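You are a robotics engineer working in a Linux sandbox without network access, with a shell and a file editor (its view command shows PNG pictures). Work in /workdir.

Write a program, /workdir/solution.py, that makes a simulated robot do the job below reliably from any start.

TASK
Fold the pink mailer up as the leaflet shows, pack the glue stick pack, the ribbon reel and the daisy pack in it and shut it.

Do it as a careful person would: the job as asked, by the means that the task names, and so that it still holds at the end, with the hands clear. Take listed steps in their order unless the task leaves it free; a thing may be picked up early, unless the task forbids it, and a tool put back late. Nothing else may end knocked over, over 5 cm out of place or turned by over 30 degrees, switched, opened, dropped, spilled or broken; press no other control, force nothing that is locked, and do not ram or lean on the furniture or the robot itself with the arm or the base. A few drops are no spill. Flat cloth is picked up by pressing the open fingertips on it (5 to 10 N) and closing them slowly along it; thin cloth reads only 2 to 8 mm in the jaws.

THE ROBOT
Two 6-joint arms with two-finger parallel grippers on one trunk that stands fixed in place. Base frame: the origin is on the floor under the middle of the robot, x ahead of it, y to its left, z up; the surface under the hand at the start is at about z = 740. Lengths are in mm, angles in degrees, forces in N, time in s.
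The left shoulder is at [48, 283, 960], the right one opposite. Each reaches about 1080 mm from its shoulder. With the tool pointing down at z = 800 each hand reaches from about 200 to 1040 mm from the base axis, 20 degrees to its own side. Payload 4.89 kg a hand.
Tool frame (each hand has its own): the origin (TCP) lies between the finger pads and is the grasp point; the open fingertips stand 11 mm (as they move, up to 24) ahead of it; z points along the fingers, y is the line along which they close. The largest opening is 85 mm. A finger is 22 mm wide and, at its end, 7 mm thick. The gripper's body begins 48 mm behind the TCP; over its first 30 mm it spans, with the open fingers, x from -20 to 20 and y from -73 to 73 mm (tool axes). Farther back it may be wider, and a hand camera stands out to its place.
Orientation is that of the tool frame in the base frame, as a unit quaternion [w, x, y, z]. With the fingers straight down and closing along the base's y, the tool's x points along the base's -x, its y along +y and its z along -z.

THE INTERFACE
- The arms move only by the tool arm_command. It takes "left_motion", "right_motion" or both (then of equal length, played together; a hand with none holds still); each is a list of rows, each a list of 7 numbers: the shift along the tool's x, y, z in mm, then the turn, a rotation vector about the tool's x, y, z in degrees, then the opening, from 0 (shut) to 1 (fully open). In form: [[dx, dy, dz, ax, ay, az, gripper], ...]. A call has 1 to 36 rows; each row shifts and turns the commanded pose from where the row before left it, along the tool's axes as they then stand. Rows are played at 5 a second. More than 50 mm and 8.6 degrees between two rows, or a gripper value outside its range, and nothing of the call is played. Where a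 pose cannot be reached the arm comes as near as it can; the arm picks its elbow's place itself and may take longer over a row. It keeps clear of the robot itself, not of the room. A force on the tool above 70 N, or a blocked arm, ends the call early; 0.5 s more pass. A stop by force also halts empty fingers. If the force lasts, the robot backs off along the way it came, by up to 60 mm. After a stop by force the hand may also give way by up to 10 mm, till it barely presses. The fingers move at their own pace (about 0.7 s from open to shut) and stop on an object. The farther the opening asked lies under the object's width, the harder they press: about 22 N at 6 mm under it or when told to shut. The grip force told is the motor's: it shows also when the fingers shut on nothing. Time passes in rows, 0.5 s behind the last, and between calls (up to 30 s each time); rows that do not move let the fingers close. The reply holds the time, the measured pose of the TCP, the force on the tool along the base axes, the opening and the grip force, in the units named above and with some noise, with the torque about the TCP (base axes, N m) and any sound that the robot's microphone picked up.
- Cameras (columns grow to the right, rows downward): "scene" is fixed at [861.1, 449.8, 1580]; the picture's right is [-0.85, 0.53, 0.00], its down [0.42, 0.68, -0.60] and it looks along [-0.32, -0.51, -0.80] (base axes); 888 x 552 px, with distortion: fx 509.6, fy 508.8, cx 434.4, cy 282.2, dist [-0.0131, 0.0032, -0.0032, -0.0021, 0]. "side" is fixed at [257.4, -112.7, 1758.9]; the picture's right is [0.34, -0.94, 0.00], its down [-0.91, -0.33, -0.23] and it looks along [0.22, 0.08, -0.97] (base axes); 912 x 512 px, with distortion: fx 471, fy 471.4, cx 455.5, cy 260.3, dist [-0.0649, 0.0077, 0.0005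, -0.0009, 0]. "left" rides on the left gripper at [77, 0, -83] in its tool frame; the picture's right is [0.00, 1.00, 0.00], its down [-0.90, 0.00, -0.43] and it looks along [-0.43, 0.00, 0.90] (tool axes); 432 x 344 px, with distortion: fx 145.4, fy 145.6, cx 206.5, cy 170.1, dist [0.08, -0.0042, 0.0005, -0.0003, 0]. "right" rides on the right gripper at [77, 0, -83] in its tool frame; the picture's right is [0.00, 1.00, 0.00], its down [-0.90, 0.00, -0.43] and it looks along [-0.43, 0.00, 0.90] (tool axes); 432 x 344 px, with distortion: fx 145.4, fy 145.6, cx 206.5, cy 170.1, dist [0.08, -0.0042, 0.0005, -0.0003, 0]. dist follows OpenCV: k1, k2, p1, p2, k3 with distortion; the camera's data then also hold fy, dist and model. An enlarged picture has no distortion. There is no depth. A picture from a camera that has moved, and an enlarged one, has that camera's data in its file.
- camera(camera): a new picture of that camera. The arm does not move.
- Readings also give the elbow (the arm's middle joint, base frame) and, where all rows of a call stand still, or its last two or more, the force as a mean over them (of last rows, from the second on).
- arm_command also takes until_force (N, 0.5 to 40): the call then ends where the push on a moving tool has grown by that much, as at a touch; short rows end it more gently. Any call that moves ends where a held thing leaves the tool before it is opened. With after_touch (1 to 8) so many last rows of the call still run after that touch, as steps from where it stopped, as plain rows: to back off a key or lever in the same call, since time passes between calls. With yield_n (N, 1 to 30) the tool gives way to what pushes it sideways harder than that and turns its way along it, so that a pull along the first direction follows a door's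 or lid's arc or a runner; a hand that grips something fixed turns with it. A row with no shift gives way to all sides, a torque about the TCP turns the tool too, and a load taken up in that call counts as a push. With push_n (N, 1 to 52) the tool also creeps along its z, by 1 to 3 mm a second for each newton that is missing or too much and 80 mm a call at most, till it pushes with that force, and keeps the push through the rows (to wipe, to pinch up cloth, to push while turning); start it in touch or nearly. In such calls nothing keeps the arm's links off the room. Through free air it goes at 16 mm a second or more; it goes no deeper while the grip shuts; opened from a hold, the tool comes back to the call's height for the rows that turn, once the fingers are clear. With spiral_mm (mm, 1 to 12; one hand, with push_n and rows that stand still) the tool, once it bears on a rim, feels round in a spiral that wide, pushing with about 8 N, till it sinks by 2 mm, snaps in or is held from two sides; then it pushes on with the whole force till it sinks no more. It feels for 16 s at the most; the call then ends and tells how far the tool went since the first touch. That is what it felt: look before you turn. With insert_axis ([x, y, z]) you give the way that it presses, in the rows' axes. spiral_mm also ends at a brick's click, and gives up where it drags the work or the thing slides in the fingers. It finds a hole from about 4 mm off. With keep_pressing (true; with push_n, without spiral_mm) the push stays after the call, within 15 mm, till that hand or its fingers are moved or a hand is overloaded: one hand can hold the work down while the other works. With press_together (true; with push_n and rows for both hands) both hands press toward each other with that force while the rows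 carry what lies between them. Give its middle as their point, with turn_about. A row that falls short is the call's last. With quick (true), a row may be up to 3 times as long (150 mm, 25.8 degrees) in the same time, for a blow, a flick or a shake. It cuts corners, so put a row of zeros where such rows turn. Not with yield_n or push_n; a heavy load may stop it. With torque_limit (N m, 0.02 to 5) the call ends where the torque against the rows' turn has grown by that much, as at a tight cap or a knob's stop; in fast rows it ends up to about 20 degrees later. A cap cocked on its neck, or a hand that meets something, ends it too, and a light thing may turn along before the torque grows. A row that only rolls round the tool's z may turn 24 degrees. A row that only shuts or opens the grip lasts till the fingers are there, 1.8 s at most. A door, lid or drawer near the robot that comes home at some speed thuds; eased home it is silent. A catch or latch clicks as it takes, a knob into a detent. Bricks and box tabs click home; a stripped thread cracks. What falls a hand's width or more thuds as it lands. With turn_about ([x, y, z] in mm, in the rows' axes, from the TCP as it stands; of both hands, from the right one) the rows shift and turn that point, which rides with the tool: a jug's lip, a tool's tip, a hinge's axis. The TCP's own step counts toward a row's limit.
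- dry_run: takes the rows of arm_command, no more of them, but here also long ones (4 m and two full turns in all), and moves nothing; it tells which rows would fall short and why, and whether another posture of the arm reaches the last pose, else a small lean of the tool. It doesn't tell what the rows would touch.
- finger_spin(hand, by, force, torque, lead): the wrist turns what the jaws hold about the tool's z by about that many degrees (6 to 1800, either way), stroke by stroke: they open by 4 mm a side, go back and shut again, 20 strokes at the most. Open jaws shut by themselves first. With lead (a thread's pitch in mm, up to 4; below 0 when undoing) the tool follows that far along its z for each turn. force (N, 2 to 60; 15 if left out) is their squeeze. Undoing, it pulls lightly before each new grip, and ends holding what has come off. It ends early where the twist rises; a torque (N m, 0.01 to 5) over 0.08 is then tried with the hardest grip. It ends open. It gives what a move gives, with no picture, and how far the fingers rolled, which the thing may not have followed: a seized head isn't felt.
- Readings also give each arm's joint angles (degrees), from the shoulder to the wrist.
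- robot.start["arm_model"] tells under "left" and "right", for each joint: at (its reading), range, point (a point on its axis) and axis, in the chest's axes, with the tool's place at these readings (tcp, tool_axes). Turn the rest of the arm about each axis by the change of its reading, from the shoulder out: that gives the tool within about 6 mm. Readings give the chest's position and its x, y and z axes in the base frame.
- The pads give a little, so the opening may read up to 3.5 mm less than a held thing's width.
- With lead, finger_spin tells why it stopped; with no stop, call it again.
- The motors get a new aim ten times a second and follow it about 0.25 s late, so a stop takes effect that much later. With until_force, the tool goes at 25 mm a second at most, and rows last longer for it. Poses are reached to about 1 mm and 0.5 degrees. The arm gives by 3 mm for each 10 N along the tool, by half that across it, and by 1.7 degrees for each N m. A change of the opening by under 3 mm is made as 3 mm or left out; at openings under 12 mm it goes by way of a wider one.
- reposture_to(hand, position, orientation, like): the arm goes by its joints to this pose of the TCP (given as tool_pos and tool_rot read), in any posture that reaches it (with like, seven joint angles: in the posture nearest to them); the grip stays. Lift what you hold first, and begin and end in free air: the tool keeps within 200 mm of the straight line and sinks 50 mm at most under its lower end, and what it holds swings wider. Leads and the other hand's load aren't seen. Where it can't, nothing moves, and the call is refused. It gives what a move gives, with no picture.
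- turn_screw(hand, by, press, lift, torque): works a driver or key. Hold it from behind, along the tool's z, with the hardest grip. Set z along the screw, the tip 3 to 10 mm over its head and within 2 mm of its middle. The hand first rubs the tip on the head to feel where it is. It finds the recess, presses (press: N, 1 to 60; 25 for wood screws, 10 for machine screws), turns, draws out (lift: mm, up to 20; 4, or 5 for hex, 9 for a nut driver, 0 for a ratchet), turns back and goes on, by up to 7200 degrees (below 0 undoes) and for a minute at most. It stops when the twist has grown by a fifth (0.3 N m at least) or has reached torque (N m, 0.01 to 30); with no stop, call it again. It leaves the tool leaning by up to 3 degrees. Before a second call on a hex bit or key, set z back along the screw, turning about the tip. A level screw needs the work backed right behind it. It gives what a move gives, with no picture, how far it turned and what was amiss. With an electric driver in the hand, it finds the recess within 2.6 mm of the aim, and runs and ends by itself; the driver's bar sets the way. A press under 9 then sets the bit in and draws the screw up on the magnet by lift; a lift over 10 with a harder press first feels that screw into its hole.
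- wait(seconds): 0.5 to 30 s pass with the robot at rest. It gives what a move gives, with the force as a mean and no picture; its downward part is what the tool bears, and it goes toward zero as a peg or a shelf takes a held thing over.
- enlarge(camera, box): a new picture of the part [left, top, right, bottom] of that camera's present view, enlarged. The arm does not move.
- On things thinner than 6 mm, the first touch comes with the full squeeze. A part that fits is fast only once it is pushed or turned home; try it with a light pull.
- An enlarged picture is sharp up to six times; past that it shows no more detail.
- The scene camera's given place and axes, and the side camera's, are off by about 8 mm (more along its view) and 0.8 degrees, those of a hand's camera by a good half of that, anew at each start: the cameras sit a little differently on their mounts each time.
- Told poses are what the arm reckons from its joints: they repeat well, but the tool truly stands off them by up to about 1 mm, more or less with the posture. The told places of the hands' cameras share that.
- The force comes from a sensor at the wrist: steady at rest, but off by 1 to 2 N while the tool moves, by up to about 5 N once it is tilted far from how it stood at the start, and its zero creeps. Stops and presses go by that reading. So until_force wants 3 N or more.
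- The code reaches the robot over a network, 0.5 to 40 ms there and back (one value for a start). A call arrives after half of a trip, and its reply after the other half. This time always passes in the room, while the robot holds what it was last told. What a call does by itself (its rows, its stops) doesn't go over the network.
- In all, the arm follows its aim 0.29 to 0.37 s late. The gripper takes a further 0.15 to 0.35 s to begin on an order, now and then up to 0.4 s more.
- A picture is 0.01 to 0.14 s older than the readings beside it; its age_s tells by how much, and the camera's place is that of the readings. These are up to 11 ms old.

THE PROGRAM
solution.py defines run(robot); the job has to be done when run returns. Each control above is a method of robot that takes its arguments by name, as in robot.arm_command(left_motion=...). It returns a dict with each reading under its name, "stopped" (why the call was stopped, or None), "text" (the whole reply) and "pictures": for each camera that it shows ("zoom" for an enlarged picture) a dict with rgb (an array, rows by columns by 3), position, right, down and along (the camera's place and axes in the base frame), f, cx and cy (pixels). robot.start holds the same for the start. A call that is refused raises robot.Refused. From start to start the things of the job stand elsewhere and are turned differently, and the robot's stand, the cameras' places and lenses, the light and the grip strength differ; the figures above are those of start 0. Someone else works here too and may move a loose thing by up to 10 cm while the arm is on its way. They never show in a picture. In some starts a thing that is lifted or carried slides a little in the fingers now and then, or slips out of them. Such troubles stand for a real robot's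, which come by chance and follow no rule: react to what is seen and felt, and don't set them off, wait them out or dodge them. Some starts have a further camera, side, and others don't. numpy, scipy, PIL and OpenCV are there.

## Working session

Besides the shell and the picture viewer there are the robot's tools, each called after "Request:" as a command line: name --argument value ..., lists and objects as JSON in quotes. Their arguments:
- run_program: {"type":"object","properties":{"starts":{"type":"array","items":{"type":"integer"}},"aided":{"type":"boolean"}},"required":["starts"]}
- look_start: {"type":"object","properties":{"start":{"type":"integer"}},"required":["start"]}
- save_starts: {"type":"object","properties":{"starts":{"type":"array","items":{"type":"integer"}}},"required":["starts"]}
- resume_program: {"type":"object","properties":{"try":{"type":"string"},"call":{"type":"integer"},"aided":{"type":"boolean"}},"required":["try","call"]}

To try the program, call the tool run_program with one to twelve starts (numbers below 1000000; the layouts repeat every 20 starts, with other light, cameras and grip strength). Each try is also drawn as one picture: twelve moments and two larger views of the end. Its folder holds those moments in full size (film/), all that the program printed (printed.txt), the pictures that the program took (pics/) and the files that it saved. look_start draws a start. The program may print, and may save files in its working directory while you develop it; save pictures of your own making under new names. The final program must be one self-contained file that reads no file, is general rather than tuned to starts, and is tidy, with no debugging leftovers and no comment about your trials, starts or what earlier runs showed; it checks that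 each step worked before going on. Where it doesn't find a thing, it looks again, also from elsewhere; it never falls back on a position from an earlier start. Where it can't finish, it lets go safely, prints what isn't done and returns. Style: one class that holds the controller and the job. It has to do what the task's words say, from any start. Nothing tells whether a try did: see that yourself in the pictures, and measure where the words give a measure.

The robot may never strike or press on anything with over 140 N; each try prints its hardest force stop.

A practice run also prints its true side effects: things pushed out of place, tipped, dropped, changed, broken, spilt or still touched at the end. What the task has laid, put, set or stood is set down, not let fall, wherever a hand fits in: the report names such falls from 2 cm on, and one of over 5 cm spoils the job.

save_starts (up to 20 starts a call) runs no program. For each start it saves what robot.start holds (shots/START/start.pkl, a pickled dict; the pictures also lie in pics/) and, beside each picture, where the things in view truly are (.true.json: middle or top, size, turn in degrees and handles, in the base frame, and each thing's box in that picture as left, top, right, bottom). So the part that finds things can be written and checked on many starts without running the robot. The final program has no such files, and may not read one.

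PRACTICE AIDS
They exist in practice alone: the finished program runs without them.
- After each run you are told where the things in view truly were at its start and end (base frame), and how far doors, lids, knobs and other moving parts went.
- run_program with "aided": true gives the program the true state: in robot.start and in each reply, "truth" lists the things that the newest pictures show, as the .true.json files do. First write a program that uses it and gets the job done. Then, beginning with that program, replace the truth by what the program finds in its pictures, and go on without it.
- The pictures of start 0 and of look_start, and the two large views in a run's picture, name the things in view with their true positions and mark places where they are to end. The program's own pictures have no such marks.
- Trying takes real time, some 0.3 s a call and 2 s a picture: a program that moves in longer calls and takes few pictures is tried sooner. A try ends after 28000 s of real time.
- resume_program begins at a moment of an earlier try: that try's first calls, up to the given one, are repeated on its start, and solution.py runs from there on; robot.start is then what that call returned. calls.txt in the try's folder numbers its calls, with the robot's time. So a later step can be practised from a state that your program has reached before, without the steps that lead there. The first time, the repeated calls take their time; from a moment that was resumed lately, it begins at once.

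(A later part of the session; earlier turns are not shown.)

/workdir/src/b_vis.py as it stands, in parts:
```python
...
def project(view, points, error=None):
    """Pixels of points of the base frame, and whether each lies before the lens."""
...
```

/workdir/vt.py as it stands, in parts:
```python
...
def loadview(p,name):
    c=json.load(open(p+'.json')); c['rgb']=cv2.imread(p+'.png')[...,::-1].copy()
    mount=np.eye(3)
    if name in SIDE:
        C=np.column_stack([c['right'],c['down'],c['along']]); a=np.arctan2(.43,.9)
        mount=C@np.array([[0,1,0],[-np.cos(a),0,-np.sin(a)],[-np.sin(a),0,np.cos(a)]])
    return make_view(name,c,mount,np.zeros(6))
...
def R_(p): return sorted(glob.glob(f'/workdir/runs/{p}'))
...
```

Request:
run_program --starts '[400,401,402,403,404,405,406,407,408,409,410,411]'

```text
start 400: the program ran to its end; ended at 565 s after 309 calls; force stops 0; side effects: none; picture: runs/066_start400/film.png
truly, at the start (base frame, mm): pink mailer middle [522.0, 48.0, 741.0], turned -111.0 degrees; glue stick pack middle [682.0, 316.0, 748.0], turned -34.0 degrees; pink mailer inside top [526.0, 47.0, 743.0], turned -111.0 degrees; ribbon reel middle [593.0, -388.0, 749.0], turned 111.0 degrees; daisy pack middle [443.0, -309.0, 749.0], turned 139.0 degrees; pink mailer left outer wall middle [569.0, 169.0, 741.0], turned to -0.0 degrees (shut 90.0, open 0.0); pink mailer left back ear middle [646.0, 128.0, 741.0], turned to 0.0 degrees (shut 90.0, open 0.0); pink mailer left wall top middle [582.0, 202.0, 741.0], turned to 0.0 degrees (shut 90.0, open 0.0); pink mailer left inner wall middle [594.0, 234.0, 741.0], turned to 0.0 degrees (shut 90.0, open 0.0); pink mailer left front ear middle [485.0, 191.0, 741.0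], turned to -0.0 degrees (shut 90.0, open 0.0); pink mailer left lid wing middle [725.0, 87.0, 741.0], turned to 0.0 degrees (shut 90.0, open 0.0); pink mailer back wall middle [604.0, 16.0, 741.0], turned to -0.0 degrees (shut 90.0, open 0.0); pink mailer front wall middle [440.0, 80.0, 741.0], turned to 0.0 degrees (shut 90.0, open 0.0); pink mailer lid middle [685.0, -15.0, 741.0], turned to -0.0 degrees (shut 90.0, open 0.0); pink mailer right lid wing middle [645.0, -118.0, 741.0], turned to 0.0 degrees (shut 90.0, open 0.0); pink mailer right inner wall middle [450.0, -138.0, 741.0], turned to 0.0 degrees (shut 90.0, open 0.0)
truly, at the end (base frame, mm): pink mailer left wall top middle [596.0, 98.0, 805.0], turned to 88.2 degrees (shut 90.0, open 0.0); pink mailer right wall top middle [595.0, -93.0, 805.0], turned to 87.3 degrees (shut 90.0, open 0.0); pink mailer left outer wall middle [596.0, 101.0, 773.0], turned to 89.6 degrees (shut 90.0, open 0.0); pink mailer right outer wall middle [595.0, -96.0, 773.0], turned to 89.6 degrees (shut 90.0, open 0.0); pink mailer left inner wall middle [596.0, 94.0, 774.0], turned to 91.1 degrees (shut 90.0, open 0.0); pink mailer right inner wall middle [595.0, -89.0, 774.0], turned to 92.1 degrees (shut 90.0, open 0.0); pink mailer right lid wing middle [596.0, -85.0, 779.0], turned to 89.0 degrees (shut 90.0, open 0.0); pink mailer front wall middle [538.0, 3.0, 773.0], turned to 89.3 degrees (shut 90.0, open 0.0); pink mailer tuck flap middle [541.0, 3.0, 772.0], turned to 88.2 degrees (shut 90.0, open 0.0); pink mailer lid middle [596.0, 3.0, 802.0], turned to 91.4 degrees (shut 90.0, open 0.0)
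truly, parts that move: pink mailer left outer wall turns from 90 (shut) to 0 (open) degrees: -0 at the start, -0 to 90.4 on the way, 89.6 at the end; pink mailer left back ear turns from 90 (shut) to 0 (open) degrees: 0 at the start, -56.2 to 160.8 on the way, 89.5 at the end; pink mailer left wall top turns from 90 (shut) to 0 (open) degrees: 0 at the start, 0 to 99.6 on the way, 88.2 at the end; pink mailer left inner wall turns from 90 (shut) to 0 (open) degrees: 0 at the start, 0 to 104.6 on the way, 91.1 at the end; pink mailer left front ear turns from 90 (shut) to 0 (open) degrees: -0 at the start, -0 to 160.6 on the way, 89.5 at the end; pink mailer left lid wing turns from 90 (shut) to 0 (open) degrees: 0 at the start, -5.3 to 95.7 on the way, 89 at the end; pink mailer back wall turns from 90 (shut) to 0 (open) degrees: -0 at the start, -0.2 to 155.4 on the way, 91.1 at the end; pink mailer front wall turns from 90 (shut) to 0 (open) degrees: 0 at the start, 0 to 90 on the way, 89.3 at the end
The mailer is folded, packed and shut.

start 401: the program ran to its end; ended at 573 s after 302 calls; force stops 0; side effects: none; picture: runs/066_start401/film.png
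truly, at the start (base frame, mm): pink mailer middle [524.0, 143.0, 741.0], turned -74.0 degrees; glue stick pack middle [508.0, 498.0, 748.0], turned -107.0 degrees; pink mailer inside top [527.0, 145.0, 743.0], turned -74.0 degrees; ribbon reel middle [530.0, -367.0, 749.0], turned 21.0 degrees; daisy pack middle [440.0, -73.0, 749.0], turned -39.0 degrees; pink mailer right inner wall middle [579.0, -48.0, 741.0], turned to 0.0 degrees (shut 90.0, open 0.0); pink mailer right wall top middle [569.0, -15.0, 741.0], turned to 0.0 degrees (shut 90.0, open 0.0); pink mailer right outer wall middle [560.0, 19.0, 741.0], turned to -0.0 degrees (shut 90.0, open 0.0); pink mailer right front ear middle [474.0, 4.0, 741.0], turned to -0.0 degrees (shut 90.0, open 0.0); pink mailer right back ear middle [640.0, 52.0, 741.0], turned to 0.0 degrees (shut 90.0, open 0.0); pink mailer left lid wing middle [661.0, 298.0, 741.0], turned to 0.0 degrees (shut 90.0, open 0.0); pink mailer left back ear middle [574.0, 283.0, 741.0], turned to 0.0 degrees (shut 90.0, open 0.0); pink mailer front wall middle [439.0, 119.0, 741.0], turned to 0.0 degrees (shut 90.0, open 0.0); pink mailer right lid wing middle [722.0, 86.0, 741.0], turned to 0.0 degrees (shut 90.0, open 0.0); pink mailer lid middle [691.0, 192.0, 741.0], turned to -0.0 degrees (shut 90.0, open 0.0); pink mailer back wall middle [608.0, 168.0, 741.0], turned to -0.0 degrees (shut 90.0, open 0.0)
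truly, at the end (base frame, mm): pink mailer left wall top middle [591.0, 98.0, 805.0], turned to 88.1 degrees (shut 90.0, open 0.0); pink mailer right wall top middle [595.0, -92.0, 805.0], turned to 87.9 degrees (shut 90.0, open 0.0); pink mailer left outer wall middle [591.0, 101.0, 773.0], turned to 89.6 degrees (shut 90.0, open 0.0); pink mailer left inner wall middle [591.0, 94.0, 774.0], turned to 91.3 degrees (shut 90.0, open 0.0); pink mailer left lid wing middle [593.0, 90.0, 779.0], turned to 89.0 degrees (shut 90.0, open 0.0); pink mailer right outer wall middle [595.0, -96.0, 773.0], turned to 89.6 degrees (shut 90.0, open 0.0); pink mailer right inner wall middle [594.0, -89.0, 774.0], turned to 91.5 degrees (shut 90.0, open 0.0); pink mailer lid middle [593.0, 3.0, 802.0], turned to 91.4 degrees (shut 90.0, open 0.0); pink mailer front wall middle [536.0, 2.0, 773.0], turned to 89.3 degrees (shut 90.0, open 0.0)
truly, parts that move: pink mailer right inner wall turns from 90 (shut) to 0 (open) degrees: 0 at the start, 0 to 110.7 on the way, 91.5 at the end; pink mailer right wall top turns from 90 (shut) to 0 (open) degrees: 0 at the start, 0 to 89.2 on the way, 87.9 at the end; pink mailer right outer wall turns from 90 (shut) to 0 (open) degrees: -0 at the start, -0.1 to 90.4 on the way, 89.6 at the end; pink mailer right front ear turns from 90 (shut) to 0 (open) degrees: -0 at the start, -0 to 164.9 on the way, 89.5 at the end; pink mailer right back ear turns from 90 (shut) to 0 (open) degrees: 0 at the start, -57 to 157.7 on the way, 89.5 at the end; pink mailer left lid wing turns from 90 (shut) to 0 (open) degrees: 0 at the start, 0 to 98.5 on the way, 89 at the end; pink mailer left back ear turns from 90 (shut) to 0 (open) degrees: 0 at the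 start, -57 to 155.6 on the way, 89.5 at the end; pink mailer front wall turns from 90 (shut) to 0 (open) degrees: 0 at the start, 0 to 89.6 on the way, 89.3 at the end
The mailer is folded, packed and shut.

start 402: the program ran to its end; ended at 582 s after 311 calls; force stops 0; side effects: none; picture: runs/066_start402/film.png
truly, at the start (base frame, mm): pink mailer middle [546.0, 34.0, 741.0], turned -175.0 degrees; glue stick pack middle [509.0, 313.0, 748.0], turned 180.0 degrees; pink mailer inside top [546.0, 30.0, 743.0], turned -175.0 degrees; ribbon reel middle [421.0, -427.0, 749.0], turned 80.0 degrees; daisy pack middle [619.0, -376.0, 749.0], turned 85.0 degrees; pink mailer left front ear middle [657.0, 131.0, 741.0], turned to -0.0 degrees (shut 90.0, open 0.0); pink mailer front wall middle [538.0, 121.0, 741.0], turned to 0.0 degrees (shut 90.0, open 0.0); pink mailer left outer wall middle [675.0, 46.0, 741.0], turned to -0.0 degrees (shut 90.0, open 0.0); pink mailer left wall top middle [710.0, 49.0, 741.0], turned to 0.0 degrees (shut 90.0, open 0.0); pink mailer left inner wall middle [744.0, 52.0, 741.0], turned to 0.0 degrees (shut 90.0, open 0.0); pink mailer right front ear middle [419.0, 109.0, 741.0], turned to -0.0 degrees (shut 90.0, open 0.0); pink mailer left back ear middle [673.0, -41.0, 741.0], turned to 0.0 degrees (shut 90.0, open 0.0); pink mailer back wall middle [554.0, -54.0, 741.0], turned to -0.0 degrees (shut 90.0, open 0.0); pink mailer tuck flap middle [570.0, -222.0, 741.0], turned to -0.0 degrees (shut 90.0, open 0.0); pink mailer right outer wall middle [417.0, 22.0, 741.0], turned to -0.0 degrees (shut 90.0, open 0.0); pink mailer right wall top middle [382.0, 19.0, 741.0], turned to 0.0 degrees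 (shut 90.0, open 0.0)
truly, at the end (base frame, mm): pink mailer left wall top middle [595.0, 100.0, 805.0], turned to 89.0 degrees (shut 90.0, open 0.0); pink mailer right wall top middle [595.0, -90.0, 805.0], turned to 88.5 degrees (shut 90.0, open 0.0); pink mailer left outer wall middle [595.0, 104.0, 773.0], turned to 89.6 degrees (shut 90.0, open 0.0); pink mailer left inner wall middle [595.0, 97.0, 774.0], turned to 90.4 degrees (shut 90.0, open 0.0); pink mailer left lid wing middle [596.0, 93.0, 779.0], turned to 89.0 degrees (shut 90.0, open 0.0); pink mailer right outer wall middle [595.0, -93.0, 773.0], turned to 89.6 degrees (shut 90.0, open 0.0); pink mailer right inner wall middle [595.0, -86.0, 774.0], turned to 90.9 degrees (shut 90.0, open 0.0); pink mailer right lid wing middle [596.0, -82.0, 779.0], turned to 88.9 degrees (shut 90.0, open 0.0); pink mailer front wall middle [538.0, 5.0, 773.0], turned to 89.2 degrees (shut 90.0, open 0.0); pink mailer lid middle [595.0, 5.0, 802.0], turned to 91.2 degrees (shut 90.0, open 0.0)
truly, parts that move: pink mailer left front ear turns from 90 (shut) to 0 (open) degrees: -0 at the start, -0 to 164.1 on the way, 89.5 at the end; pink mailer front wall turns from 90 (shut) to 0 (open) degrees: 0 at the start, 0 to 89.8 on the way, 89.2 at the end; pink mailer left outer wall turns from 90 (shut) to 0 (open) degrees: -0 at the start, -0 to 90.4 on the way, 89.6 at the end; pink mailer left wall top turns from 90 (shut) to 0 (open) degrees: 0 at the start, 0 to 89.4 on the way, 89 at the end; pink mailer left inner wall turns from 90 (shut) to 0 (open) degrees: 0 at the start, 0 to 106 on the way, 90.4 at the end; pink mailer right front ear turns from 90 (shut) to 0 (open) degrees: -0 at the start,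 -0 to 164.6 on the way, 89.5 at the end; pink mailer left back ear turns from 90 (shut) to 0 (open) degrees: 0 at the start, -57.5 to 157.8 on the way, 89.5 at the end; pink mailer back wall turns from 90 (shut) to 0 (open) degrees: -0 at the start, -0.2 to 155.7 on the way, 91.2 at the end
The mailer is folded, packed and shut.

start 403: the program ran to its end; ended at 568 s after 302 calls; force stops 0; side effects: none; picture: runs/066_start403/film.png
truly, at the start (base frame, mm): pink mailer middle [549.0, -126.0, 741.0], turned -79.0 degrees; glue stick pack middle [639.0, 212.0, 748.0], turned -39.0 degrees; pink mailer inside top [553.0, -125.0, 743.0], turned -79.0 degrees; ribbon reel middle [763.0, -290.0, 749.0], turned 58.0 degrees; daisy pack middle [600.0, -428.0, 749.0], turned -52.0 degrees; pink mailer left wall top middle [516.0, 35.0, 741.0], turned to 0.0 degrees (shut 90.0, open 0.0); pink mailer left outer wall middle [523.0, 1.0, 741.0], turned to -0.0 degrees (shut 90.0, open 0.0); pink mailer left inner wall middle [509.0, 69.0, 741.0], turned to 0.0 degrees (shut 90.0, open 0.0); pink mailer right inner wall middle [589.0, -321.0, 741.0], turned to 0.0 degrees (shut 90.0, open 0.0); pink mailer left back ear middle [610.0, 9.0, 741.0], turned to 0.0 degrees (shut 90.0, open 0.0); pink mailer right wall top middle [582.0, -288.0, 741.0], turned to 0.0 degrees (shut 90.0, open 0.0); pink mailer right outer wall middle [575.0, -254.0, 741.0], turned to -0.0 degrees (shut 90.0, open 0.0); pink mailer right front ear middle [488.0, -261.0, 741.0], turned to -0.0 degrees (shut 90.0, open 0.0); pink mailer left front ear middle [440.0, -26.0, 741.0], turned to -0.0 degrees (shut 90.0, open 0.0); pink mailer left lid wing middle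 [698.0, 17.0, 741.0], turned to 0.0 degrees (shut 90.0, open 0.0); pink mailer right back ear middle [658.0, -227.0, 741.0], turned to 0.0 degrees (shut 90.0, open 0.0)
truly, at the end (base frame, mm): pink mailer right wall top middle [599.0, -100.0, 805.0], turned to 86.5 degrees (shut 90.0, open 0.0); pink mailer left wall top middle [598.0, 90.0, 805.0], turned to 88.1 degrees (shut 90.0, open 0.0); pink mailer right outer wall middle [599.0, -103.0, 773.0], turned to 89.6 degrees (shut 90.0, open 0.0); pink mailer right inner wall middle [599.0, -96.0, 774.0], turned to 92.9 degrees (shut 90.0, open 0.0); pink mailer right lid wing middle [600.0, -92.0, 779.0], turned to 89.0 degrees (shut 90.0, open 0.0); pink mailer left outer wall middle [598.0, 94.0, 773.0], turned to 89.6 degrees (shut 90.0, open 0.0); pink mailer left inner wall middle [598.0, 87.0, 774.0], turned to 91.3 degrees (shut 90.0, open 0.0); pink mailer left lid wing middle [599.0, 83.0, 779.0], turned to 89.0 degrees (shut 90.0, open 0.0); pink mailer front wall middle [542.0, -5.0, 773.0], turned to 89.3 degrees (shut 90.0, open 0.0); pink mailer tuck flap middle [545.0, -5.0, 772.0], turned to 88.3 degrees (shut 90.0, open 0.0); pink mailer lid middle [599.0, -5.0, 802.0], turned to 91.3 degrees (shut 90.0, open 0.0)
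truly, parts that move: pink mailer left wall top turns from 90 (shut) to 0 (open) degrees: 0 at the start, 0 to 98.4 on the way, 88.1 at the end; pink mailer left outer wall turns from 90 (shut) to 0 (open) degrees: -0 at the start, -0 to 90.5 on the way, 89.6 at the end; pink mailer left inner wall turns from 90 (shut) to 0 (open) degrees: 0 at the start, 0 to 109.7 on the way, 91.3 at the end; pink mailer right inner wall turns from 90 (shut) to 0 (open) degrees: 0 at the start, 0 to 109.1 on the way, 92.9 at the end; pink mailer left back ear turns from 90 (shut) to 0 (open) degrees: 0 at the start, -54.8 to 158.5 on the way, 89.5 at the end; pink mailer right wall top turns from 90 (shut) to 0 (open) degrees: 0 at the start, 0 to 99.8 on the way, 86.5 at the end; pink mailer right outer wall turns from 90 (shut) to 0 (open) degrees: -0 at the start, -0 to 90.4 on the way, 89.6 at the end; pink mailer right front ear turns from 90 (shut) to 0 (open) degrees: -0 at the start, -0 to 164.2 on the way, 89.5 at the end
The mailer is folded, packed and shut.

start 404: the program ran to its end; ended at 580 s after 314 calls; force stops 0; side effects: none; picture: runs/066_start404/film.png
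truly, at the start (base frame, mm): pink mailer middle [707.0, -147.0, 741.0], turned -10.0 degrees; glue stick pack middle [600.0, 288.0, 748.0], turned 42.0 degrees; pink mailer inside top [708.0, -143.0, 743.0], turned -10.0 degrees; ribbon reel middle [669.0, -322.0, 749.0], turned 20.0 degrees; daisy pack middle [562.0, -275.0, 749.0], turned 92.0 degrees; pink mailer left lid wing middle [628.0, 44.0, 741.0], turned to 0.0 degrees (shut 90.0, open 0.0); pink mailer front wall middle [692.0, -233.0, 741.0], turned to 0.0 degrees (shut 90.0, open 0.0); pink mailer left back ear middle [603.0, -41.0, 741.0], turned to 0.0 degrees (shut 90.0, open 0.0); pink mailer left front ear middle [574.0, -212.0, 741.0], turned to -0.0 degrees (shut 90.0, open 0.0); pink mailer right front ear middle [811.0, -252.0, 741.0], turned to -0.0 degrees (shut 90.0, open 0.0); pink mailer lid middle [736.0, 25.0, 741.0], turned to -0.0 degrees (shut 90.0, open 0.0); pink mailer left inner wall middle [511.0, -113.0, 741.0], turned to 0.0 degrees (shut 90.0, open 0.0); pink mailer left wall top middle [545.0, -119.0, 741.0], turned to 0.0 degrees (shut 90.0, open 0.0); pink mailer tuck flap middle [750.0, 107.0, 741.0], turned to -0.0 degrees (shut 90.0, open 0.0); pink mailer left outer wall middle [579.0, -125.0, 741.0], turned to -0.0 degrees (shut 90.0, open 0.0); pink mailer back wall middle [722.0, -60.0, 741.0], turned to -0.0 degrees (shut 90.0, open 0.0)
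truly, at the end (base frame, mm): pink mailer right wall top middle [594.0, -97.0, 805.0], turned to 86.9 degrees (shut 90.0, open 0.0); pink mailer left wall top middle [597.0, 93.0, 805.0], turned to 87.3 degrees (shut 90.0, open 0.0); pink mailer right outer wall middle [594.0, -101.0, 773.0], turned to 89.6 degrees (shut 90.0, open 0.0); pink mailer left outer wall middle [597.0, 96.0, 773.0], turned to 89.6 degrees (shut 90.0, open 0.0); pink mailer right inner wall middle [594.0, -94.0, 774.0], turned to 92.5 degrees (shut 90.0, open 0.0); pink mailer left inner wall middle [597.0, 89.0, 774.0], turned to 92.1 degrees (shut 90.0, open 0.0); pink mailer front wall middle [539.0, -1.0, 773.0], turned to 89.3 degrees (shut 90.0, open 0.0); pink mailer lid middle [596.0, -2.0, 802.0], turned to 91.4 degrees (shut 90.0, open 0.0)
truly, parts that move: pink mailer left lid wing turns from 90 (shut) to 0 (open) degrees: 0 at the start, 0 to 96.2 on the way, 89 at the end; pink mailer front wall turns from 90 (shut) to 0 (open) degrees: 0 at the start, 0 to 90.1 on the way, 89.3 at the end; pink mailer left back ear turns from 90 (shut) to 0 (open) degrees: 0 at the start, -56.3 to 158.7 on the way, 89.5 at the end; pink mailer left front ear turns from 90 (shut) to 0 (open) degrees: -0 at the start, -0 to 162.6 on the way, 89.5 at the end; pink mailer right front ear turns from 90 (shut) to 0 (open) degrees: -0 at the start, -0 to 160.5 on the way, 89.5 at the end; pink mailer lid turns from 90 (shut) to 0 (open) degrees: -0 at the start, -50.7 to 91.4 on the way, 91.4 at the end; pink mailer left inner wall turns from 90 (shut) to 0 (open) degrees: 0 at the start, 0 to 110.7 on the way, 92.1 at the end; pink mailer left wall top turns from 90 (shut) to 0 (open) degrees: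 0 at the start, -0.1 to 98.8 on the way, 87.3 at the end
The mailer is folded, packed and shut.

start 405: the program ran to its end; ended at 582 s after 305 calls; force stops 0; side effects: none; picture: runs/066_start405/film.png
truly, at the start (base frame, mm): pink mailer middle [525.0, -74.0, 741.0], turned -25.0 degrees; glue stick pack middle [471.0, 274.0, 748.0], turned 81.0 degrees; pink mailer inside top [527.0, -70.0, 743.0], turned -25.0 degrees; ribbon reel middle [449.0, -244.0, 749.0], turned -103.0 degrees; daisy pack middle [652.0, -322.0, 749.0], turned -125.0 degrees; pink mailer left lid wing middle [498.0, 131.0, 741.0], turned to 0.0 degrees (shut 90.0, open 0.0); pink mailer lid middle [598.0, 85.0, 741.0], turned to -0.0 degrees (shut 90.0, open 0.0); pink mailer tuck flap middle [633.0, 160.0, 741.0], turned to -0.0 degrees (shut 90.0, open 0.0); pink mailer left back ear middle [452.0, 55.0, 741.0], turned to 0.0 degrees (shut 90.0, open 0.0); pink mailer back wall middle [562.0, 6.0, 741.0], turned to -0.0 degrees (shut 90.0, open 0.0); pink mailer right lid wing middle [698.0, 39.0, 741.0], turned to 0.0 degrees (shut 90.0, open 0.0); pink mailer right front ear middle [598.0, -202.0, 741.0], turned to -0.0 degrees (shut 90.0, open 0.0); pink mailer left outer wall middle [407.0, -19.0, 741.0], turned to -0.0 degrees (shut 90.0, open 0.0); pink mailer right back ear middle [670.0, -45.0, 741.0], turned to 0.0 degrees (shut 90.0, open 0.0); pink mailer left wall top middle [375.0, -5.0, 741.0], turned to -0.0 degrees (shut 90.0, open 0.0); pink mailer left inner wall middle [344.0, 10.0, 741.0], turned to -0.0 degrees (shut 90.0, open 0.0)
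truly, at the end (base frame, mm): pink mailer right wall top middle [590.0, -97.0, 805.0], turned to 87.5 degrees (shut 90.0, open 0.0); pink mailer left wall top middle [593.0, 93.0, 805.0], turned to 88.4 degrees (shut 90.0, open 0.0); pink mailer right outer wall middle [590.0, -100.0, 773.0], turned to 89.6 degrees (shut 90.0, open 0.0); pink mailer left outer wall middle [593.0, 97.0, 773.0], turned to 89.6 degrees (shut 90.0, open 0.0); pink mailer right inner wall middle [590.0, -93.0, 774.0], turned to 91.9 degrees (shut 90.0, open 0.0); pink mailer right lid wing middle [591.0, -89.0, 779.0], turned to 89.0 degrees (shut 90.0, open 0.0); pink mailer left inner wall middle [593.0, 90.0, 774.0], turned to 91.0 degrees (shut 90.0, open 0.0); pink mailer lid middle [591.0, -2.0, 802.0], turned to 91.2 degrees (shut 90.0, open 0.0); pink mailer front wall middle [534.0, -1.0, 773.0], turned to 89.2 degrees (shut 90.0, open 0.0)
truly, parts that move: pink mailer left lid wing turns from 90 (shut) to 0 (open) degrees: 0 at the start, 0 to 95.6 on the way, 89 at the end; pink mailer lid turns from 90 (shut) to 0 (open) degrees: -0 at the start, -50.8 to 91.2 on the way, 91.2 at the end; pink mailer tuck flap turns from 90 (shut) to 0 (open) degrees: -0 at the start, -2.2 to 127 on the way, 88.4 at the end; pink mailer left back ear turns from 90 (shut) to 0 (open) degrees: 0 at the start, -56.7 to 154.4 on the way, 89.5 at the end; pink mailer back wall turns from 90 (shut) to 0 (open) degrees: -0 at the start, -0.2 to 155.5 on the way, 91.2 at the end; pink mailer right lid wing turns from 90 (shut) to 0 (open) degrees: 0 at the start, -4.6 to 95.7 on the way, 89 at the end; pink mailer right front ear turns from 90 (shut) to 0 (open) degrees: -0 at the start, -0 to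 161.2 on the way, 89.5 at the end; pink mailer left outer wall turns from 90 (shut) to 0 (open) degrees: -0 at the start, -0 to 90.5 on the way, 89.6 at the end
Trouble: the front wall is not between the fingers
The mailer is folded, packed and shut.

start 406: the program ran to its end; ended at 569 s after 301 calls; force stops 0; side effects: none; picture: runs/066_start406/film.png
truly, at the start (base frame, mm): pink mailer middle [710.0, 10.0, 741.0], turned -154.0 degrees; glue stick pack middle [769.0, 209.0, 748.0], turned 13.0 degrees; pink mailer inside top [711.0, 6.0, 743.0], turned -154.0 degrees; ribbon reel middle [660.0, -503.0, 749.0], turned 114.0 degrees; daisy pack middle [710.0, -310.0, 749.0], turned 2.0 degrees; pink mailer front wall middle [671.0, 88.0, 741.0], turned to 0.0 degrees (shut 90.0, open 0.0); pink mailer right lid wing middle [688.0, -196.0, 741.0], turned to 0.0 degrees (shut 90.0, open 0.0); pink mailer left front ear middle [779.0, 140.0, 741.0], turned to -0.0 degrees (shut 90.0, open 0.0); pink mailer tuck flap middle [823.0, -221.0, 741.0], turned to -0.0 degrees (shut 90.0, open 0.0); pink mailer right front ear middle [564.0, 34.0, 741.0], turned to -0.0 degrees (shut 90.0, open 0.0); pink mailer lid middle [787.0, -147.0, 741.0], turned to -0.0 degrees (shut 90.0, open 0.0); pink mailer right back ear middle [640.0, -121.0, 741.0], turned to 0.0 degrees (shut 90.0, open 0.0); pink mailer left outer wall middle [826.0, 67.0, 741.0], turned to -0.0 degrees (shut 90.0, open 0.0); pink mailer left wall top middle [857.0, 82.0, 741.0], turned to 0.0 degrees (shut 90.0, open 0.0); pink mailer right outer wall middle [593.0, -48.0, 741.0], turned to -0.0 degrees (shut 90.0, open 0.0); pink mailer left inner wall middle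 [888.0, 98.0, 741.0], turned to 0.0 degrees (shut 90.0, open 0.0)
truly, at the end (base frame, mm): pink mailer right wall top middle [605.0, -95.0, 805.0], turned to 86.4 degrees (shut 90.0, open 0.0); pink mailer left wall top middle [612.0, 95.0, 805.0], turned to 88.0 degrees (shut 90.0, open 0.0); pink mailer right outer wall middle [605.0, -99.0, 773.0], turned to 89.6 degrees (shut 90.0, open 0.0); pink mailer left outer wall middle [612.0, 98.0, 773.0], turned to 89.6 degrees (shut 90.0, open 0.0); pink mailer right inner wall middle [605.0, -92.0, 774.0], turned to 93.0 degrees (shut 90.0, open 0.0); pink mailer right lid wing middle [606.0, -88.0, 779.0], turned to 89.0 degrees (shut 90.0, open 0.0); pink mailer left inner wall middle [612.0, 91.0, 774.0], turned to 91.3 degrees (shut 90.0, open 0.0); pink mailer left lid wing middle [612.0, 87.0, 779.0], turned to 89.0 degrees (shut 90.0, open 0.0)
truly, parts that move: pink mailer front wall turns from 90 (shut) to 0 (open) degrees: 0 at the start, 0 to 89.7 on the way, 89.3 at the end; pink mailer right lid wing turns from 90 (shut) to 0 (open) degrees: 0 at the start, 0 to 97.4 on the way, 89 at the end; pink mailer left front ear turns from 90 (shut) to 0 (open) degrees: -0 at the start, -0 to 166.4 on the way, 89.5 at the end; pink mailer tuck flap turns from 90 (shut) to 0 (open) degrees: -0 at the start, -2.4 to 125.1 on the way, 88.3 at the end; pink mailer right front ear turns from 90 (shut) to 0 (open) degrees: -0 at the start, -0 to 161.9 on the way, 89.5 at the end; pink mailer lid turns from 90 (shut) to 0 (open) degrees: -0 at the start, -50 to 91.4 on the way, 91.3 at the end; pink mailer right back ear turns from 90 (shut) to 0 (open) degrees: 0 at the start, -58.1 to 160.9 on the way, 89.5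 at the end; pink mailer left outer wall turns from 90 (shut) to 0 (open) degrees: -0 at the start, -0.1 to 90.4 on the way, 89.6 at the end
The mailer is folded, packed and shut.

start 407: the program ran to its end; ended at 645 s after 374 calls; force stops 0; side effects: none; picture: runs/066_start407/film.png
truly, at the start (base frame, mm): pink mailer middle [736.0, -194.0, 741.0], turned -6.0 degrees; glue stick pack middle [640.0, 143.0, 748.0], turned 139.0 degrees; pink mailer inside top [737.0, -191.0, 743.0], turned -6.0 degrees; ribbon reel middle [617.0, -401.0, 749.0], turned -20.0 degrees; daisy pack middle [757.0, -413.0, 749.0], turned -13.0 degrees; pink mailer left lid wing middle [646.0, -9.0, 741.0], turned to 0.0 degrees (shut 90.0, open 0.0); pink mailer left front ear middle [607.0, -267.0, 741.0], turned to -0.0 degrees (shut 90.0, open 0.0); pink mailer front wall middle [726.0, -282.0, 741.0], turned to 0.0 degrees (shut 90.0, open 0.0); pink mailer tuck flap middle [765.0, 61.0, 741.0], turned to -0.0 degrees (shut 90.0, open 0.0); pink mailer left back ear middle [627.0, -95.0, 741.0], turned to 0.0 degrees (shut 90.0, open 0.0); pink mailer lid middle [755.0, -21.0, 741.0], turned to -0.0 degrees (shut 90.0, open 0.0); pink mailer left outer wall middle [607.0, -180.0, 741.0], turned to -0.0 degrees (shut 90.0, open 0.0); pink mailer left wall top middle [572.0, -176.0, 741.0], turned to -0.0 degrees (shut 90.0, open 0.0); pink mailer left inner wall middle [538.0, -172.0, 741.0], turned to 0.0 degrees (shut 90.0, open 0.0); pink mailer back wall middle [746.0, -107.0, 741.0], turned to -0.0 degrees (shut 90.0, open 0.0); pink mailer right front ear middle [846.0, -294.0, 741.0], turned to -0.0 degrees (shut 90.0, open 0.0)
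truly, at the end (base frame, mm): pink mailer right wall top middle [610.0, -98.0, 805.0], turned to 88.0 degrees (shut 90.0, open 0.0); pink mailer left wall top middle [611.0, 93.0, 805.0], turned to 87.7 degrees (shut 90.0, open 0.0); pink mailer right outer wall middle [610.0, -101.0, 773.0], turned to 89.6 degrees (shut 90.0, open 0.0); pink mailer right inner wall middle [610.0, -94.0, 774.0], turned to 91.3 degrees (shut 90.0, open 0.0); pink mailer left outer wall middle [611.0, 96.0, 773.0], turned to 89.6 degrees (shut 90.0, open 0.0); pink mailer right lid wing middle [611.0, -90.0, 779.0], turned to 89.0 degrees (shut 90.0, open 0.0); pink mailer left inner wall middle [611.0, 89.0, 774.0], turned to 91.7 degrees (shut 90.0, open 0.0); pink mailer left lid wing middle [612.0, 85.0, 779.0], turned to 89.0 degrees (shut 90.0, open 0.0)
truly, parts that move: pink mailer left lid wing turns from 90 (shut) to 0 (open) degrees: 0 at the start, 0 to 95.2 on the way, 89 at the end; pink mailer left front ear turns from 90 (shut) to 0 (open) degrees: -0 at the start, -0 to 163 on the way, 89.5 at the end; pink mailer front wall turns from 90 (shut) to 0 (open) degrees: 0 at the start, 0 to 90.2 on the way, 89.3 at the end; pink mailer tuck flap turns from 90 (shut) to 0 (open) degrees: -0 at the start, -1.9 to 124.4 on the way, 88.1 at the end; pink mailer left back ear turns from 90 (shut) to 0 (open) degrees: 0 at the start, -54 to 162.9 on the way, 89.5 at the end; pink mailer lid turns from 90 (shut) to 0 (open) degrees: -0 at the start, -49.7 to 91.5 on the way, 91.5 at the end; pink mailer left outer wall turns from 90 (shut) to 0 (open) degrees: -0 at the start, -0 to 90.4 on the way, 89.6 at the end; pink mailer left wall top turns from 90 (shut) to 0 (open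) degrees: -0 at the start, -0 to 98.7 on the way, 87.7 at the end
Trouble: the glue stick pack slipped from the fingers
Trouble: the glue stick pack slipped from the fingers
The mailer is folded, packed and shut.

start 408: the program ran to its end; ended at 576 s after 304 calls; force stops 0; side effects: none; picture: runs/066_start408/film.png
truly, at the start (base frame, mm): pink mailer middle [597.0, -47.0, 741.0], turned -141.0 degrees; glue stick pack middle [543.0, 299.0, 748.0], turned 88.0 degrees; pink mailer inside top [600.0, -50.0, 743.0], turned -141.0 degrees; ribbon reel middle [532.0, -287.0, 749.0], turned 69.0 degrees; daisy pack middle [610.0, -389.0, 749.0], turned 150.0 degrees; pink mailer left front ear middle [636.0, 96.0, 741.0], turned to -0.0 degrees (shut 90.0, open 0.0); pink mailer front wall middle [542.0, 22.0, 741.0], turned to 0.0 degrees (shut 90.0, open 0.0); pink mailer left outer wall middle [698.0, 35.0, 741.0], turned to -0.0 degrees (shut 90.0, open 0.0); pink mailer left wall top middle [725.0, 57.0, 741.0], turned to 0.0 degrees (shut 90.0, open 0.0); pink mailer left inner wall middle [752.0, 79.0, 741.0], turned to 0.0 degrees (shut 90.0, open 0.0); pink mailer right lid wing middle [622.0, -252.0, 741.0], turned to 0.0 degrees (shut 90.0, open 0.0); pink mailer left back ear middle [745.0, -38.0, 741.0], turned to 0.0 degrees (shut 90.0, open 0.0); pink mailer right front ear middle [450.0, -55.0, 741.0], turned to -0.0 degrees (shut 90.0, open 0.0); pink mailer back wall middle [653.0, -115.0, 741.0], turned to -0.0 degrees (shut 90.0, open 0.0); pink mailer right back ear middle [559.0, -189.0, 741.0], turned to 0.0 degrees (shut 90.0, open 0.0); pink mailer right outer wall middle [496.0, -128.0, 741.0], turned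 to -0.0 degrees (shut 90.0, open 0.0)
truly, at the end (base frame, mm): pink mailer right wall top middle [589.0, -102.0, 805.0], turned to 88.1 degrees (shut 90.0, open 0.0); pink mailer left wall top middle [593.0, 89.0, 805.0], turned to 87.6 degrees (shut 90.0, open 0.0); pink mailer right outer wall middle [589.0, -105.0, 773.0], turned to 89.6 degrees (shut 90.0, open 0.0); pink mailer right inner wall middle [589.0, -98.0, 774.0], turned to 91.3 degrees (shut 90.0, open 0.0); pink mailer right lid wing middle [591.0, -94.0, 779.0], turned to 89.0 degrees (shut 90.0, open 0.0); pink mailer left outer wall middle [593.0, 92.0, 773.0], turned to 89.6 degrees (shut 90.0, open 0.0); pink mailer left inner wall middle [593.0, 85.0, 774.0], turned to 91.7 degrees (shut 90.0, open 0.0); pink mailer left lid wing middle [594.0, 81.0, 779.0], turned to 89.0 degrees (shut 90.0, open 0.0); pink mailer lid middle [592.0, -6.0, 802.0], turned to 91.5 degrees (shut 90.0, open 0.0); pink mailer front wall middle [535.0, -5.0, 773.0], turned to 89.3 degrees (shut 90.0, open 0.0); pink mailer tuck flap middle [538.0, -5.0, 772.0], turned to 88.1 degrees (shut 90.0, open 0.0)
truly, parts that move: pink mailer left front ear turns from 90 (shut) to 0 (open) degrees: -0 at the start, -0 to 165 on the way, 89.5 at the end; pink mailer front wall turns from 90 (shut) to 0 (open) degrees: 0 at the start, 0 to 89.8 on the way, 89.3 at the end; pink mailer left outer wall turns from 90 (shut) to 0 (open) degrees: -0 at the start, -0 to 90.4 on the way, 89.6 at the end; pink mailer left wall top turns from 90 (shut) to 0 (open) degrees: 0 at the start, 0 to 99.6 on the way, 87.6 at the end; pink mailer left inner wall turns from 90 (shut) to 0 (open) degrees: 0 at the start, 0 to 108.5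 on the way, 91.7 at the end; pink mailer right lid wing turns from 90 (shut) to 0 (open) degrees: 0 at the start, -0.1 to 95.4 on the way, 89 at the end; pink mailer left back ear turns from 90 (shut) to 0 (open) degrees: 0 at the start, -58.6 to 158.8 on the way, 89.5 at the end; pink mailer right front ear turns from 90 (shut) to 0 (open) degrees: -0 at the start, -0 to 166.2 on the way, 89.5 at the end
The mailer is folded, packed and shut.

start 409: the program ran to its end; ended at 586 s after 319 calls; force stops 0; side effects: none; picture: runs/066_start409/film.png
truly, at the start (base frame, mm): pink mailer middle [716.0, 30.0, 741.0], turned 99.0 degrees; glue stick pack middle [545.0, 285.0, 748.0], turned -11.0 degrees; pink mailer inside top [712.0, 30.0, 743.0], turned 99.0 degrees; ribbon reel middle [520.0, -181.0, 749.0], turned 65.0 degrees; daisy pack middle [711.0, -318.0, 749.0], turned -34.0 degrees; pink mailer right inner wall middle [685.0, 227.0, 741.0], turned to 0.0 degrees (shut 90.0, open 0.0); pink mailer right back ear middle [612.0, 135.0, 741.0], turned to 0.0 degrees (shut 90.0, open 0.0); pink mailer right wall top middle [690.0, 193.0, 741.0], turned to 0.0 degrees (shut 90.0, open 0.0); pink mailer right lid wing middle [526.0, 112.0, 741.0], turned to 0.0 degrees (shut 90.0, open 0.0); pink mailer left lid wing middle [561.0, -106.0, 741.0], turned to 0.0 degrees (shut 90.0, open 0.0); pink mailer right outer wall middle [696.0, 159.0, 741.0], turned to -0.0 degrees (shut 90.0, open 0.0); pink mailer left back ear middle [650.0, -102.0, 741.0], turned to 0.0 degrees (shut 90.0, open 0.0); pink mailer left inner wall middle [748.0, -166.0, 741.0], turned to 0.0 degrees (shut 90.0, open 0.0); pink mailer right front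 ear middle [783.0, 163.0, 741.0], turned to -0.0 degrees (shut 90.0, open 0.0); pink mailer left wall top middle [742.0, -132.0, 741.0], turned to 0.0 degrees (shut 90.0, open 0.0); pink mailer back wall middle [629.0, 17.0, 741.0], turned to -0.0 degrees (shut 90.0, open 0.0)
truly, at the end (base frame, mm): pink mailer left wall top middle [587.0, 97.0, 805.0], turned to 88.7 degrees (shut 90.0, open 0.0); pink mailer right wall top middle [586.0, -93.0, 805.0], turned to 84.8 degrees (shut 90.0, open 0.0); pink mailer left outer wall middle [587.0, 101.0, 773.0], turned to 89.6 degrees (shut 90.0, open 0.0); pink mailer right outer wall middle [586.0, -97.0, 773.0], turned to 89.6 degrees (shut 90.0, open 0.0); pink mailer left inner wall middle [587.0, 93.0, 774.0], turned to 90.6 degrees (shut 90.0, open 0.0); pink mailer left lid wing middle [588.0, 89.0, 779.0], turned to 89.0 degrees (shut 90.0, open 0.0); pink mailer right inner wall middle [586.0, -89.0, 774.0], turned to 94.6 degrees (shut 90.0, open 0.0); pink mailer front wall middle [530.0, 3.0, 773.0], turned to 89.2 degrees (shut 90.0, open 0.0); pink mailer lid middle [587.0, 2.0, 802.0], turned to 91.2 degrees (shut 90.0, open 0.0); pink mailer tuck flap middle [533.0, 3.0, 772.0], turned to 88.4 degrees (shut 90.0, open 0.0)
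truly, parts that move: pink mailer right inner wall turns from 90 (shut) to 0 (open) degrees: 0 at the start, 0 to 110.6 on the way, 94.6 at the end; pink mailer right back ear turns from 90 (shut) to 0 (open) degrees: 0 at the start, -55.6 to 158.9 on the way, 89.5 at the end; pink mailer right wall top turns from 90 (shut) to 0 (open) degrees: 0 at the start, 0 to 98.1 on the way, 84.8 at the end; pink mailer right lid wing turns from 90 (shut) to 0 (open) degrees: 0 at the start, 0 to 97 on the way, 89 at the end; pink mailer left lid wing turns from 90 (shut) to 0 (open) degrees: 0 at the start, -5.2 to 94.6 on the way, 89 at the end; pink mailer right outer wall turns from 90 (shut) to 0 (open) degrees: -0 at the start, -0 to 90.5 on the way, 89.6 at the end; pink mailer left back ear turns from 90 (shut) to 0 (open) degrees: 0 at the start, -55.6 to 160.4 on the way, 89.5 at the end; pink mailer left inner wall turns from 90 (shut) to 0 (open) degrees: 0 at the start, 0 to 106.2 on the way, 90.6 at the end
The mailer is folded, packed and shut.

start 410: the program ran to its end; ended at 566 s after 301 calls; force stops 0; side effects: none; picture: runs/066_start410/film.png
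truly, at the start (base frame, mm): pink mailer middle [532.0, 94.0, 741.0], turned -79.0 degrees; glue stick pack middle [620.0, 480.0, 748.0], turned 128.0 degrees; pink mailer inside top [536.0, 95.0, 743.0], turned -79.0 degrees; ribbon reel middle [684.0, -134.0, 749.0], turned -86.0 degrees; daisy pack middle [701.0, -304.0, 749.0], turned 23.0 degrees; pink mailer left back ear middle [594.0, 228.0, 741.0], turned to 0.0 degrees (shut 90.0, open 0.0); pink mailer left lid wing middle [683.0, 236.0, 741.0], turned to 0.0 degrees (shut 90.0, open 0.0); pink mailer left wall top middle [501.0, 256.0, 741.0], turned to 0.0 degrees (shut 90.0, open 0.0); pink mailer left outer wall middle [507.0, 222.0, 741.0], turned to -0.0 degrees (shut 90.0, open 0.0); pink mailer left inner wall middle [494.0, 290.0, 741.0], turned to 0.0 degrees (shut 90.0, open 0.0); pink mailer back wall middle [619.0, 111.0, 741.0], turned to -0.0 degrees (shut 90.0, open 0.0); pink mailer lid middle [703.0, 128.0, 741.0], turned to -0.0 degrees (shut 90.0, open 0.0); pink mailer right inner wall middle [571.0, -101.0, 741.0], turned to 0.0 degrees (shut 90.0, open 0.0); pink mailer tuck flap middle [785.0, 144.0, 741.0], turned to -0.0 degrees (shut 90.0, open 0.0); pink mailer right wall top middle [564.0, -68.0, 741.0], turned to 0.0 degrees (shut 90.0, open 0.0); pink mailer left front ear middle [424.0, 195.0, 741.0], turned to -0.0 degrees (shut 90.0, open 0.0)
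truly, at the end (base frame, mm): pink mailer left wall top middle [592.0, 98.0, 805.0], turned to 87.3 degrees (shut 90.0, open 0.0); pink mailer right wall top middle [596.0, -93.0, 805.0], turned to 87.8 degrees (shut 90.0, open 0.0); pink mailer left outer wall middle [592.0, 101.0, 773.0], turned to 89.6 degrees (shut 90.0, open 0.0); pink mailer right outer wall middle [596.0, -96.0, 773.0], turned to 89.6 degrees (shut 90.0, open 0.0); pink mailer left inner wall middle [593.0, 94.0, 774.0], turned to 92.1 degrees (shut 90.0, open 0.0); pink mailer right inner wall middle [596.0, -89.0, 774.0], turned to 91.5 degrees (shut 90.0, open 0.0); pink mailer right lid wing middle [597.0, -85.0, 779.0], turned to 89.0 degrees (shut 90.0, open 0.0)
truly, parts that move: pink mailer left back ear turns from 90 (shut) to 0 (open) degrees: 0 at the start, -56.5 to 157 on the way, 89.5 at the end; pink mailer left lid wing turns from 90 (shut) to 0 (open) degrees: 0 at the start, 0 to 98.2 on the way, 89 at the end; pink mailer left wall top turns from 90 (shut) to 0 (open) degrees: 0 at the start, 0 to 98.7 on the way, 87.3 at the end; pink mailer left outer wall turns from 90 (shut) to 0 (open) degrees: -0 at the start, -0 to 90.5 on the way, 89.6 at the end; pink mailer left inner wall turns from 90 (shut) to 0 (open) degrees: 0 at the start, 0 to 105 on the way, 92.1 at the end; pink mailer back wall turns from 90 (shut) to 0 (open) degrees: -0 at the start, -0.3 to 155.4 on the way, 91.1 at the end; pink mailer lid turns from 90 (shut) to 0 (open) degrees: -0 at the start, -50.9 to 91.4 on the way, 91.4 at the end; pink mailer right inner wall turns from 90 (shut) to 0 (open) degrees: 0 at the start, 0 to 108 on the way, 91.5 at the end
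The mailer is folded, packed and shut.

start 411: the program ran to its end; ended at 578 s after 315 calls; force stops 0; side effects: none; picture: runs/066_start411/film.png
truly, at the start (base frame, mm): pink mailer middle [476.0, -42.0, 741.0], turned -75.0 degrees; glue stick pack middle [611.0, 252.0, 748.0], turned -122.0 degrees; pink mailer inside top [480.0, -41.0, 743.0], turned -75.0 degrees; ribbon reel middle [659.0, -211.0, 749.0], turned 132.0 degrees; daisy pack middle [559.0, -356.0, 749.0], turned 24.0 degrees; pink mailer left lid wing middle [616.0, 110.0, 741.0], turned to 0.0 degrees (shut 90.0, open 0.0); pink mailer right inner wall middle [528.0, -234.0, 741.0], turned to 0.0 degrees (shut 90.0, open 0.0); pink mailer right wall top middle [519.0, -201.0, 741.0], turned to 0.0 degrees (shut 90.0, open 0.0); pink mailer left back ear middle [528.0, 96.0, 741.0], turned to 0.0 degrees (shut 90.0, open 0.0); pink mailer right outer wall middle [510.0, -168.0, 741.0], turned to -0.0 degrees (shut 90.0, open 0.0); pink mailer right front ear middle [424.0, -181.0, 741.0], turned to -0.0 degrees (shut 90.0, open 0.0); pink mailer tuck flap middle [724.0, 25.0, 741.0], turned to -0.0 degrees (shut 90.0, open 0.0); pink mailer lid middle [644.0, 3.0, 741.0], turned to -0.0 degrees (shut 90.0, open 0.0); pink mailer right back ear middle [591.0, -135.0, 741.0], turned to 0.0 degrees (shut 90.0, open 0.0); pink mailer left inner wall middle [424.0, 150.0, 741.0], turned to 0.0 degrees (shut 90.0, open 0.0); pink mailer left wall top middle [433.0, 117.0, 741.0], turned to 0.0 degrees (shut 90.0, open 0.0)
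truly, at the end (base frame, mm): pink mailer left wall top middle [587.0, 97.0, 805.0], turned to 88.3 degrees (shut 90.0, open 0.0); pink mailer right wall top middle [591.0, -93.0, 805.0], turned to 87.0 degrees (shut 90.0, open 0.0); pink mailer left outer wall middle [587.0, 101.0, 773.0], turned to 89.6 degrees (shut 90.0, open 0.0); pink mailer left inner wall middle [587.0, 94.0, 774.0], turned to 91.1 degrees (shut 90.0, open 0.0); pink mailer left lid wing middle [588.0, 90.0, 779.0], turned to 89.0 degrees (shut 90.0, open 0.0); pink mailer right outer wall middle [591.0, -96.0, 773.0], turned to 89.6 degrees (shut 90.0, open 0.0); pink mailer right inner wall middle [591.0, -89.0, 774.0], turned to 92.4 degrees (shut 90.0, open 0.0); pink mailer lid middle [589.0, 2.0, 802.0], turned to 91.2 degrees (shut 90.0, open 0.0); pink mailer front wall middle [532.0, 1.0, 773.0], turned to 89.2 degrees (shut 90.0, open 0.0); pink mailer tuck flap middle [535.0, 1.0, 772.0], turned to 88.4 degrees (shut 90.0, open 0.0)
truly, parts that move: pink mailer left lid wing turns from 90 (shut) to 0 (open) degrees: 0 at the start, 0 to 96.8 on the way, 89 at the end; pink mailer right inner wall turns from 90 (shut) to 0 (open) degrees: 0 at the start, 0 to 110.4 on the way, 92.4 at the end; pink mailer right wall top turns from 90 (shut) to 0 (open) degrees: 0 at the start, 0 to 99.5 on the way, 87 at the end; pink mailer left back ear turns from 90 (shut) to 0 (open) degrees: 0 at the start, -53.8 to 158.4 on the way, 89.5 at the end; pink mailer right outer wall turns from 90 (shut) to 0 (open) degrees: -0 at the start, -0.1 to 90.4 on the way, 89.6 at the end; pink mailer right front ear turns from 90 (shut) to 0 (open) degrees: -0 at the start, -0 to 162.4 on the way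, 89.5 at the end; pink mailer tuck flap turns from 90 (shut) to 0 (open) degrees: -0 at the start, -1.8 to 124.2 on the way, 88.4 at the end; pink mailer lid turns from 90 (shut) to 0 (open) degrees: -0 at the start, -50.3 to 91.2 on the way, 91.2 at the end
The mailer is folded, packed and shut.
```

```bash
cd /workdir; cp solution.py solution_066.py; cp -r src src_066; ls runs/066_start400 runs/066_start400/film; tail -62 runs/066_start400/calls.txt | cut -c1-110 | head -30; ls runs/066_start400/pics/*.png | tail -16
```

```text
runs/066_start400:
calls.txt
film
film.png
pics
printed.txt
solution.py

runs/066_start400/film:
00_0s.png
01_35s.png
02_71s.png
03_102s.png
04_145s.png
05_208s.png
06_241s.png
07_340s.png
08_403s.png
09_465s.png
10_522s.png
11_565s.png
248 459.1 s arm_command
249 461.2 s arm_command
250 461.2 s camera
251 464.6 s arm_command
252 464.6 s camera
253 464.7 s camera
254 464.7 s camera
255 464.7 s camera
256 469.3 s arm_command
257 469.3 s camera
258 471.2 s arm_command
259 471.2 s camera
260 472.9 s arm_command
261 474.4 s arm_command
262 476.4 s arm_command
263 477.4 s arm_command
264 480.1 s arm_command
265 481.9 s arm_command
266 482.8 s arm_command
267 484.4 s arm_command
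268 486.3 s arm_command
269 487.9 s arm_command
270 489.6 s arm_command
271 491.0 s arm_command
272 491.0 s camera
273 494.5 s arm_command
274 494.5 s camera
275 494.6 s camera
276 494.6 s camera
277 494.6 s camera
runs/066_start400/pics/291_side.png
runs/066_start400/pics/293_right.png
runs/066_start400/pics/295_right.png
runs/066_start400/pics/309_right.png
runs/066_start400/pics/311_scene.png
runs/066_start400/pics/312_right.png
runs/066_start400/pics/313_left.png
runs/066_start400/pics/314_side.png
runs/066_start400/pics/335_scene.png
runs/066_start400/pics/336_right.png
runs/066_start400/pics/337_left.png
runs/066_start400/pics/338_side.png
runs/066_start400/pics/344_scene.png
runs/066_start400/pics/345_right.png
runs/066_start400/pics/346_left.png
runs/066_start400/pics/347_side.png
```

```bash
cd /workdir; cat > mont.py <<'E'
import sys
exec(open('vt.py').read())
def crop(f,size=200):
    v=loadview(f[:-4],f.split('_')[-1][:-4])
    P,_=project(v,np.array([[595+a,b,740+c] for a in(-75,75) for b in(-115,115) for c in(0,70)],float))
    c=(P.min(0)+P.max(0))/2; k=size/(P.max(0)-P.min(0)).max(); M=np.array([[k,0,size/2-k*c[0]],[0,k,size/2-k*c[1]]])
    return cv2.warpAffine(cv2.imread(f),M,(size,size),flags=cv2.INTER_CUBIC)
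T=[]
for d in R_(sys.argv[1]+'*'):
    F=sorted(glob.glob(d+'/pics/*.png'),key=lambda f:int(os.path.basename(f).split('_')[0]))
    S=[i for i,f in enumerate(F) if f.endswith('scene.png')]
    peek=F[S[-3]-1]; end=[f for f in F[S[-1]:] if f.endswith('left.png')][0]
    t=np.hstack([crop(peek),crop(end)]); cv2.putText(t,d.split('start')[1],(3,16),0,.6,(0,255,255),2); T.append(t)
while len(T)%3: T.append(T[0]*0)
cv2.imwrite('o3.png',np.vstack([np.hstack(T[i:i+3]) for i in range(0,len(T),3)]))
E
timeout 200 python3 mont.py 066
```

```text
(no output)
```

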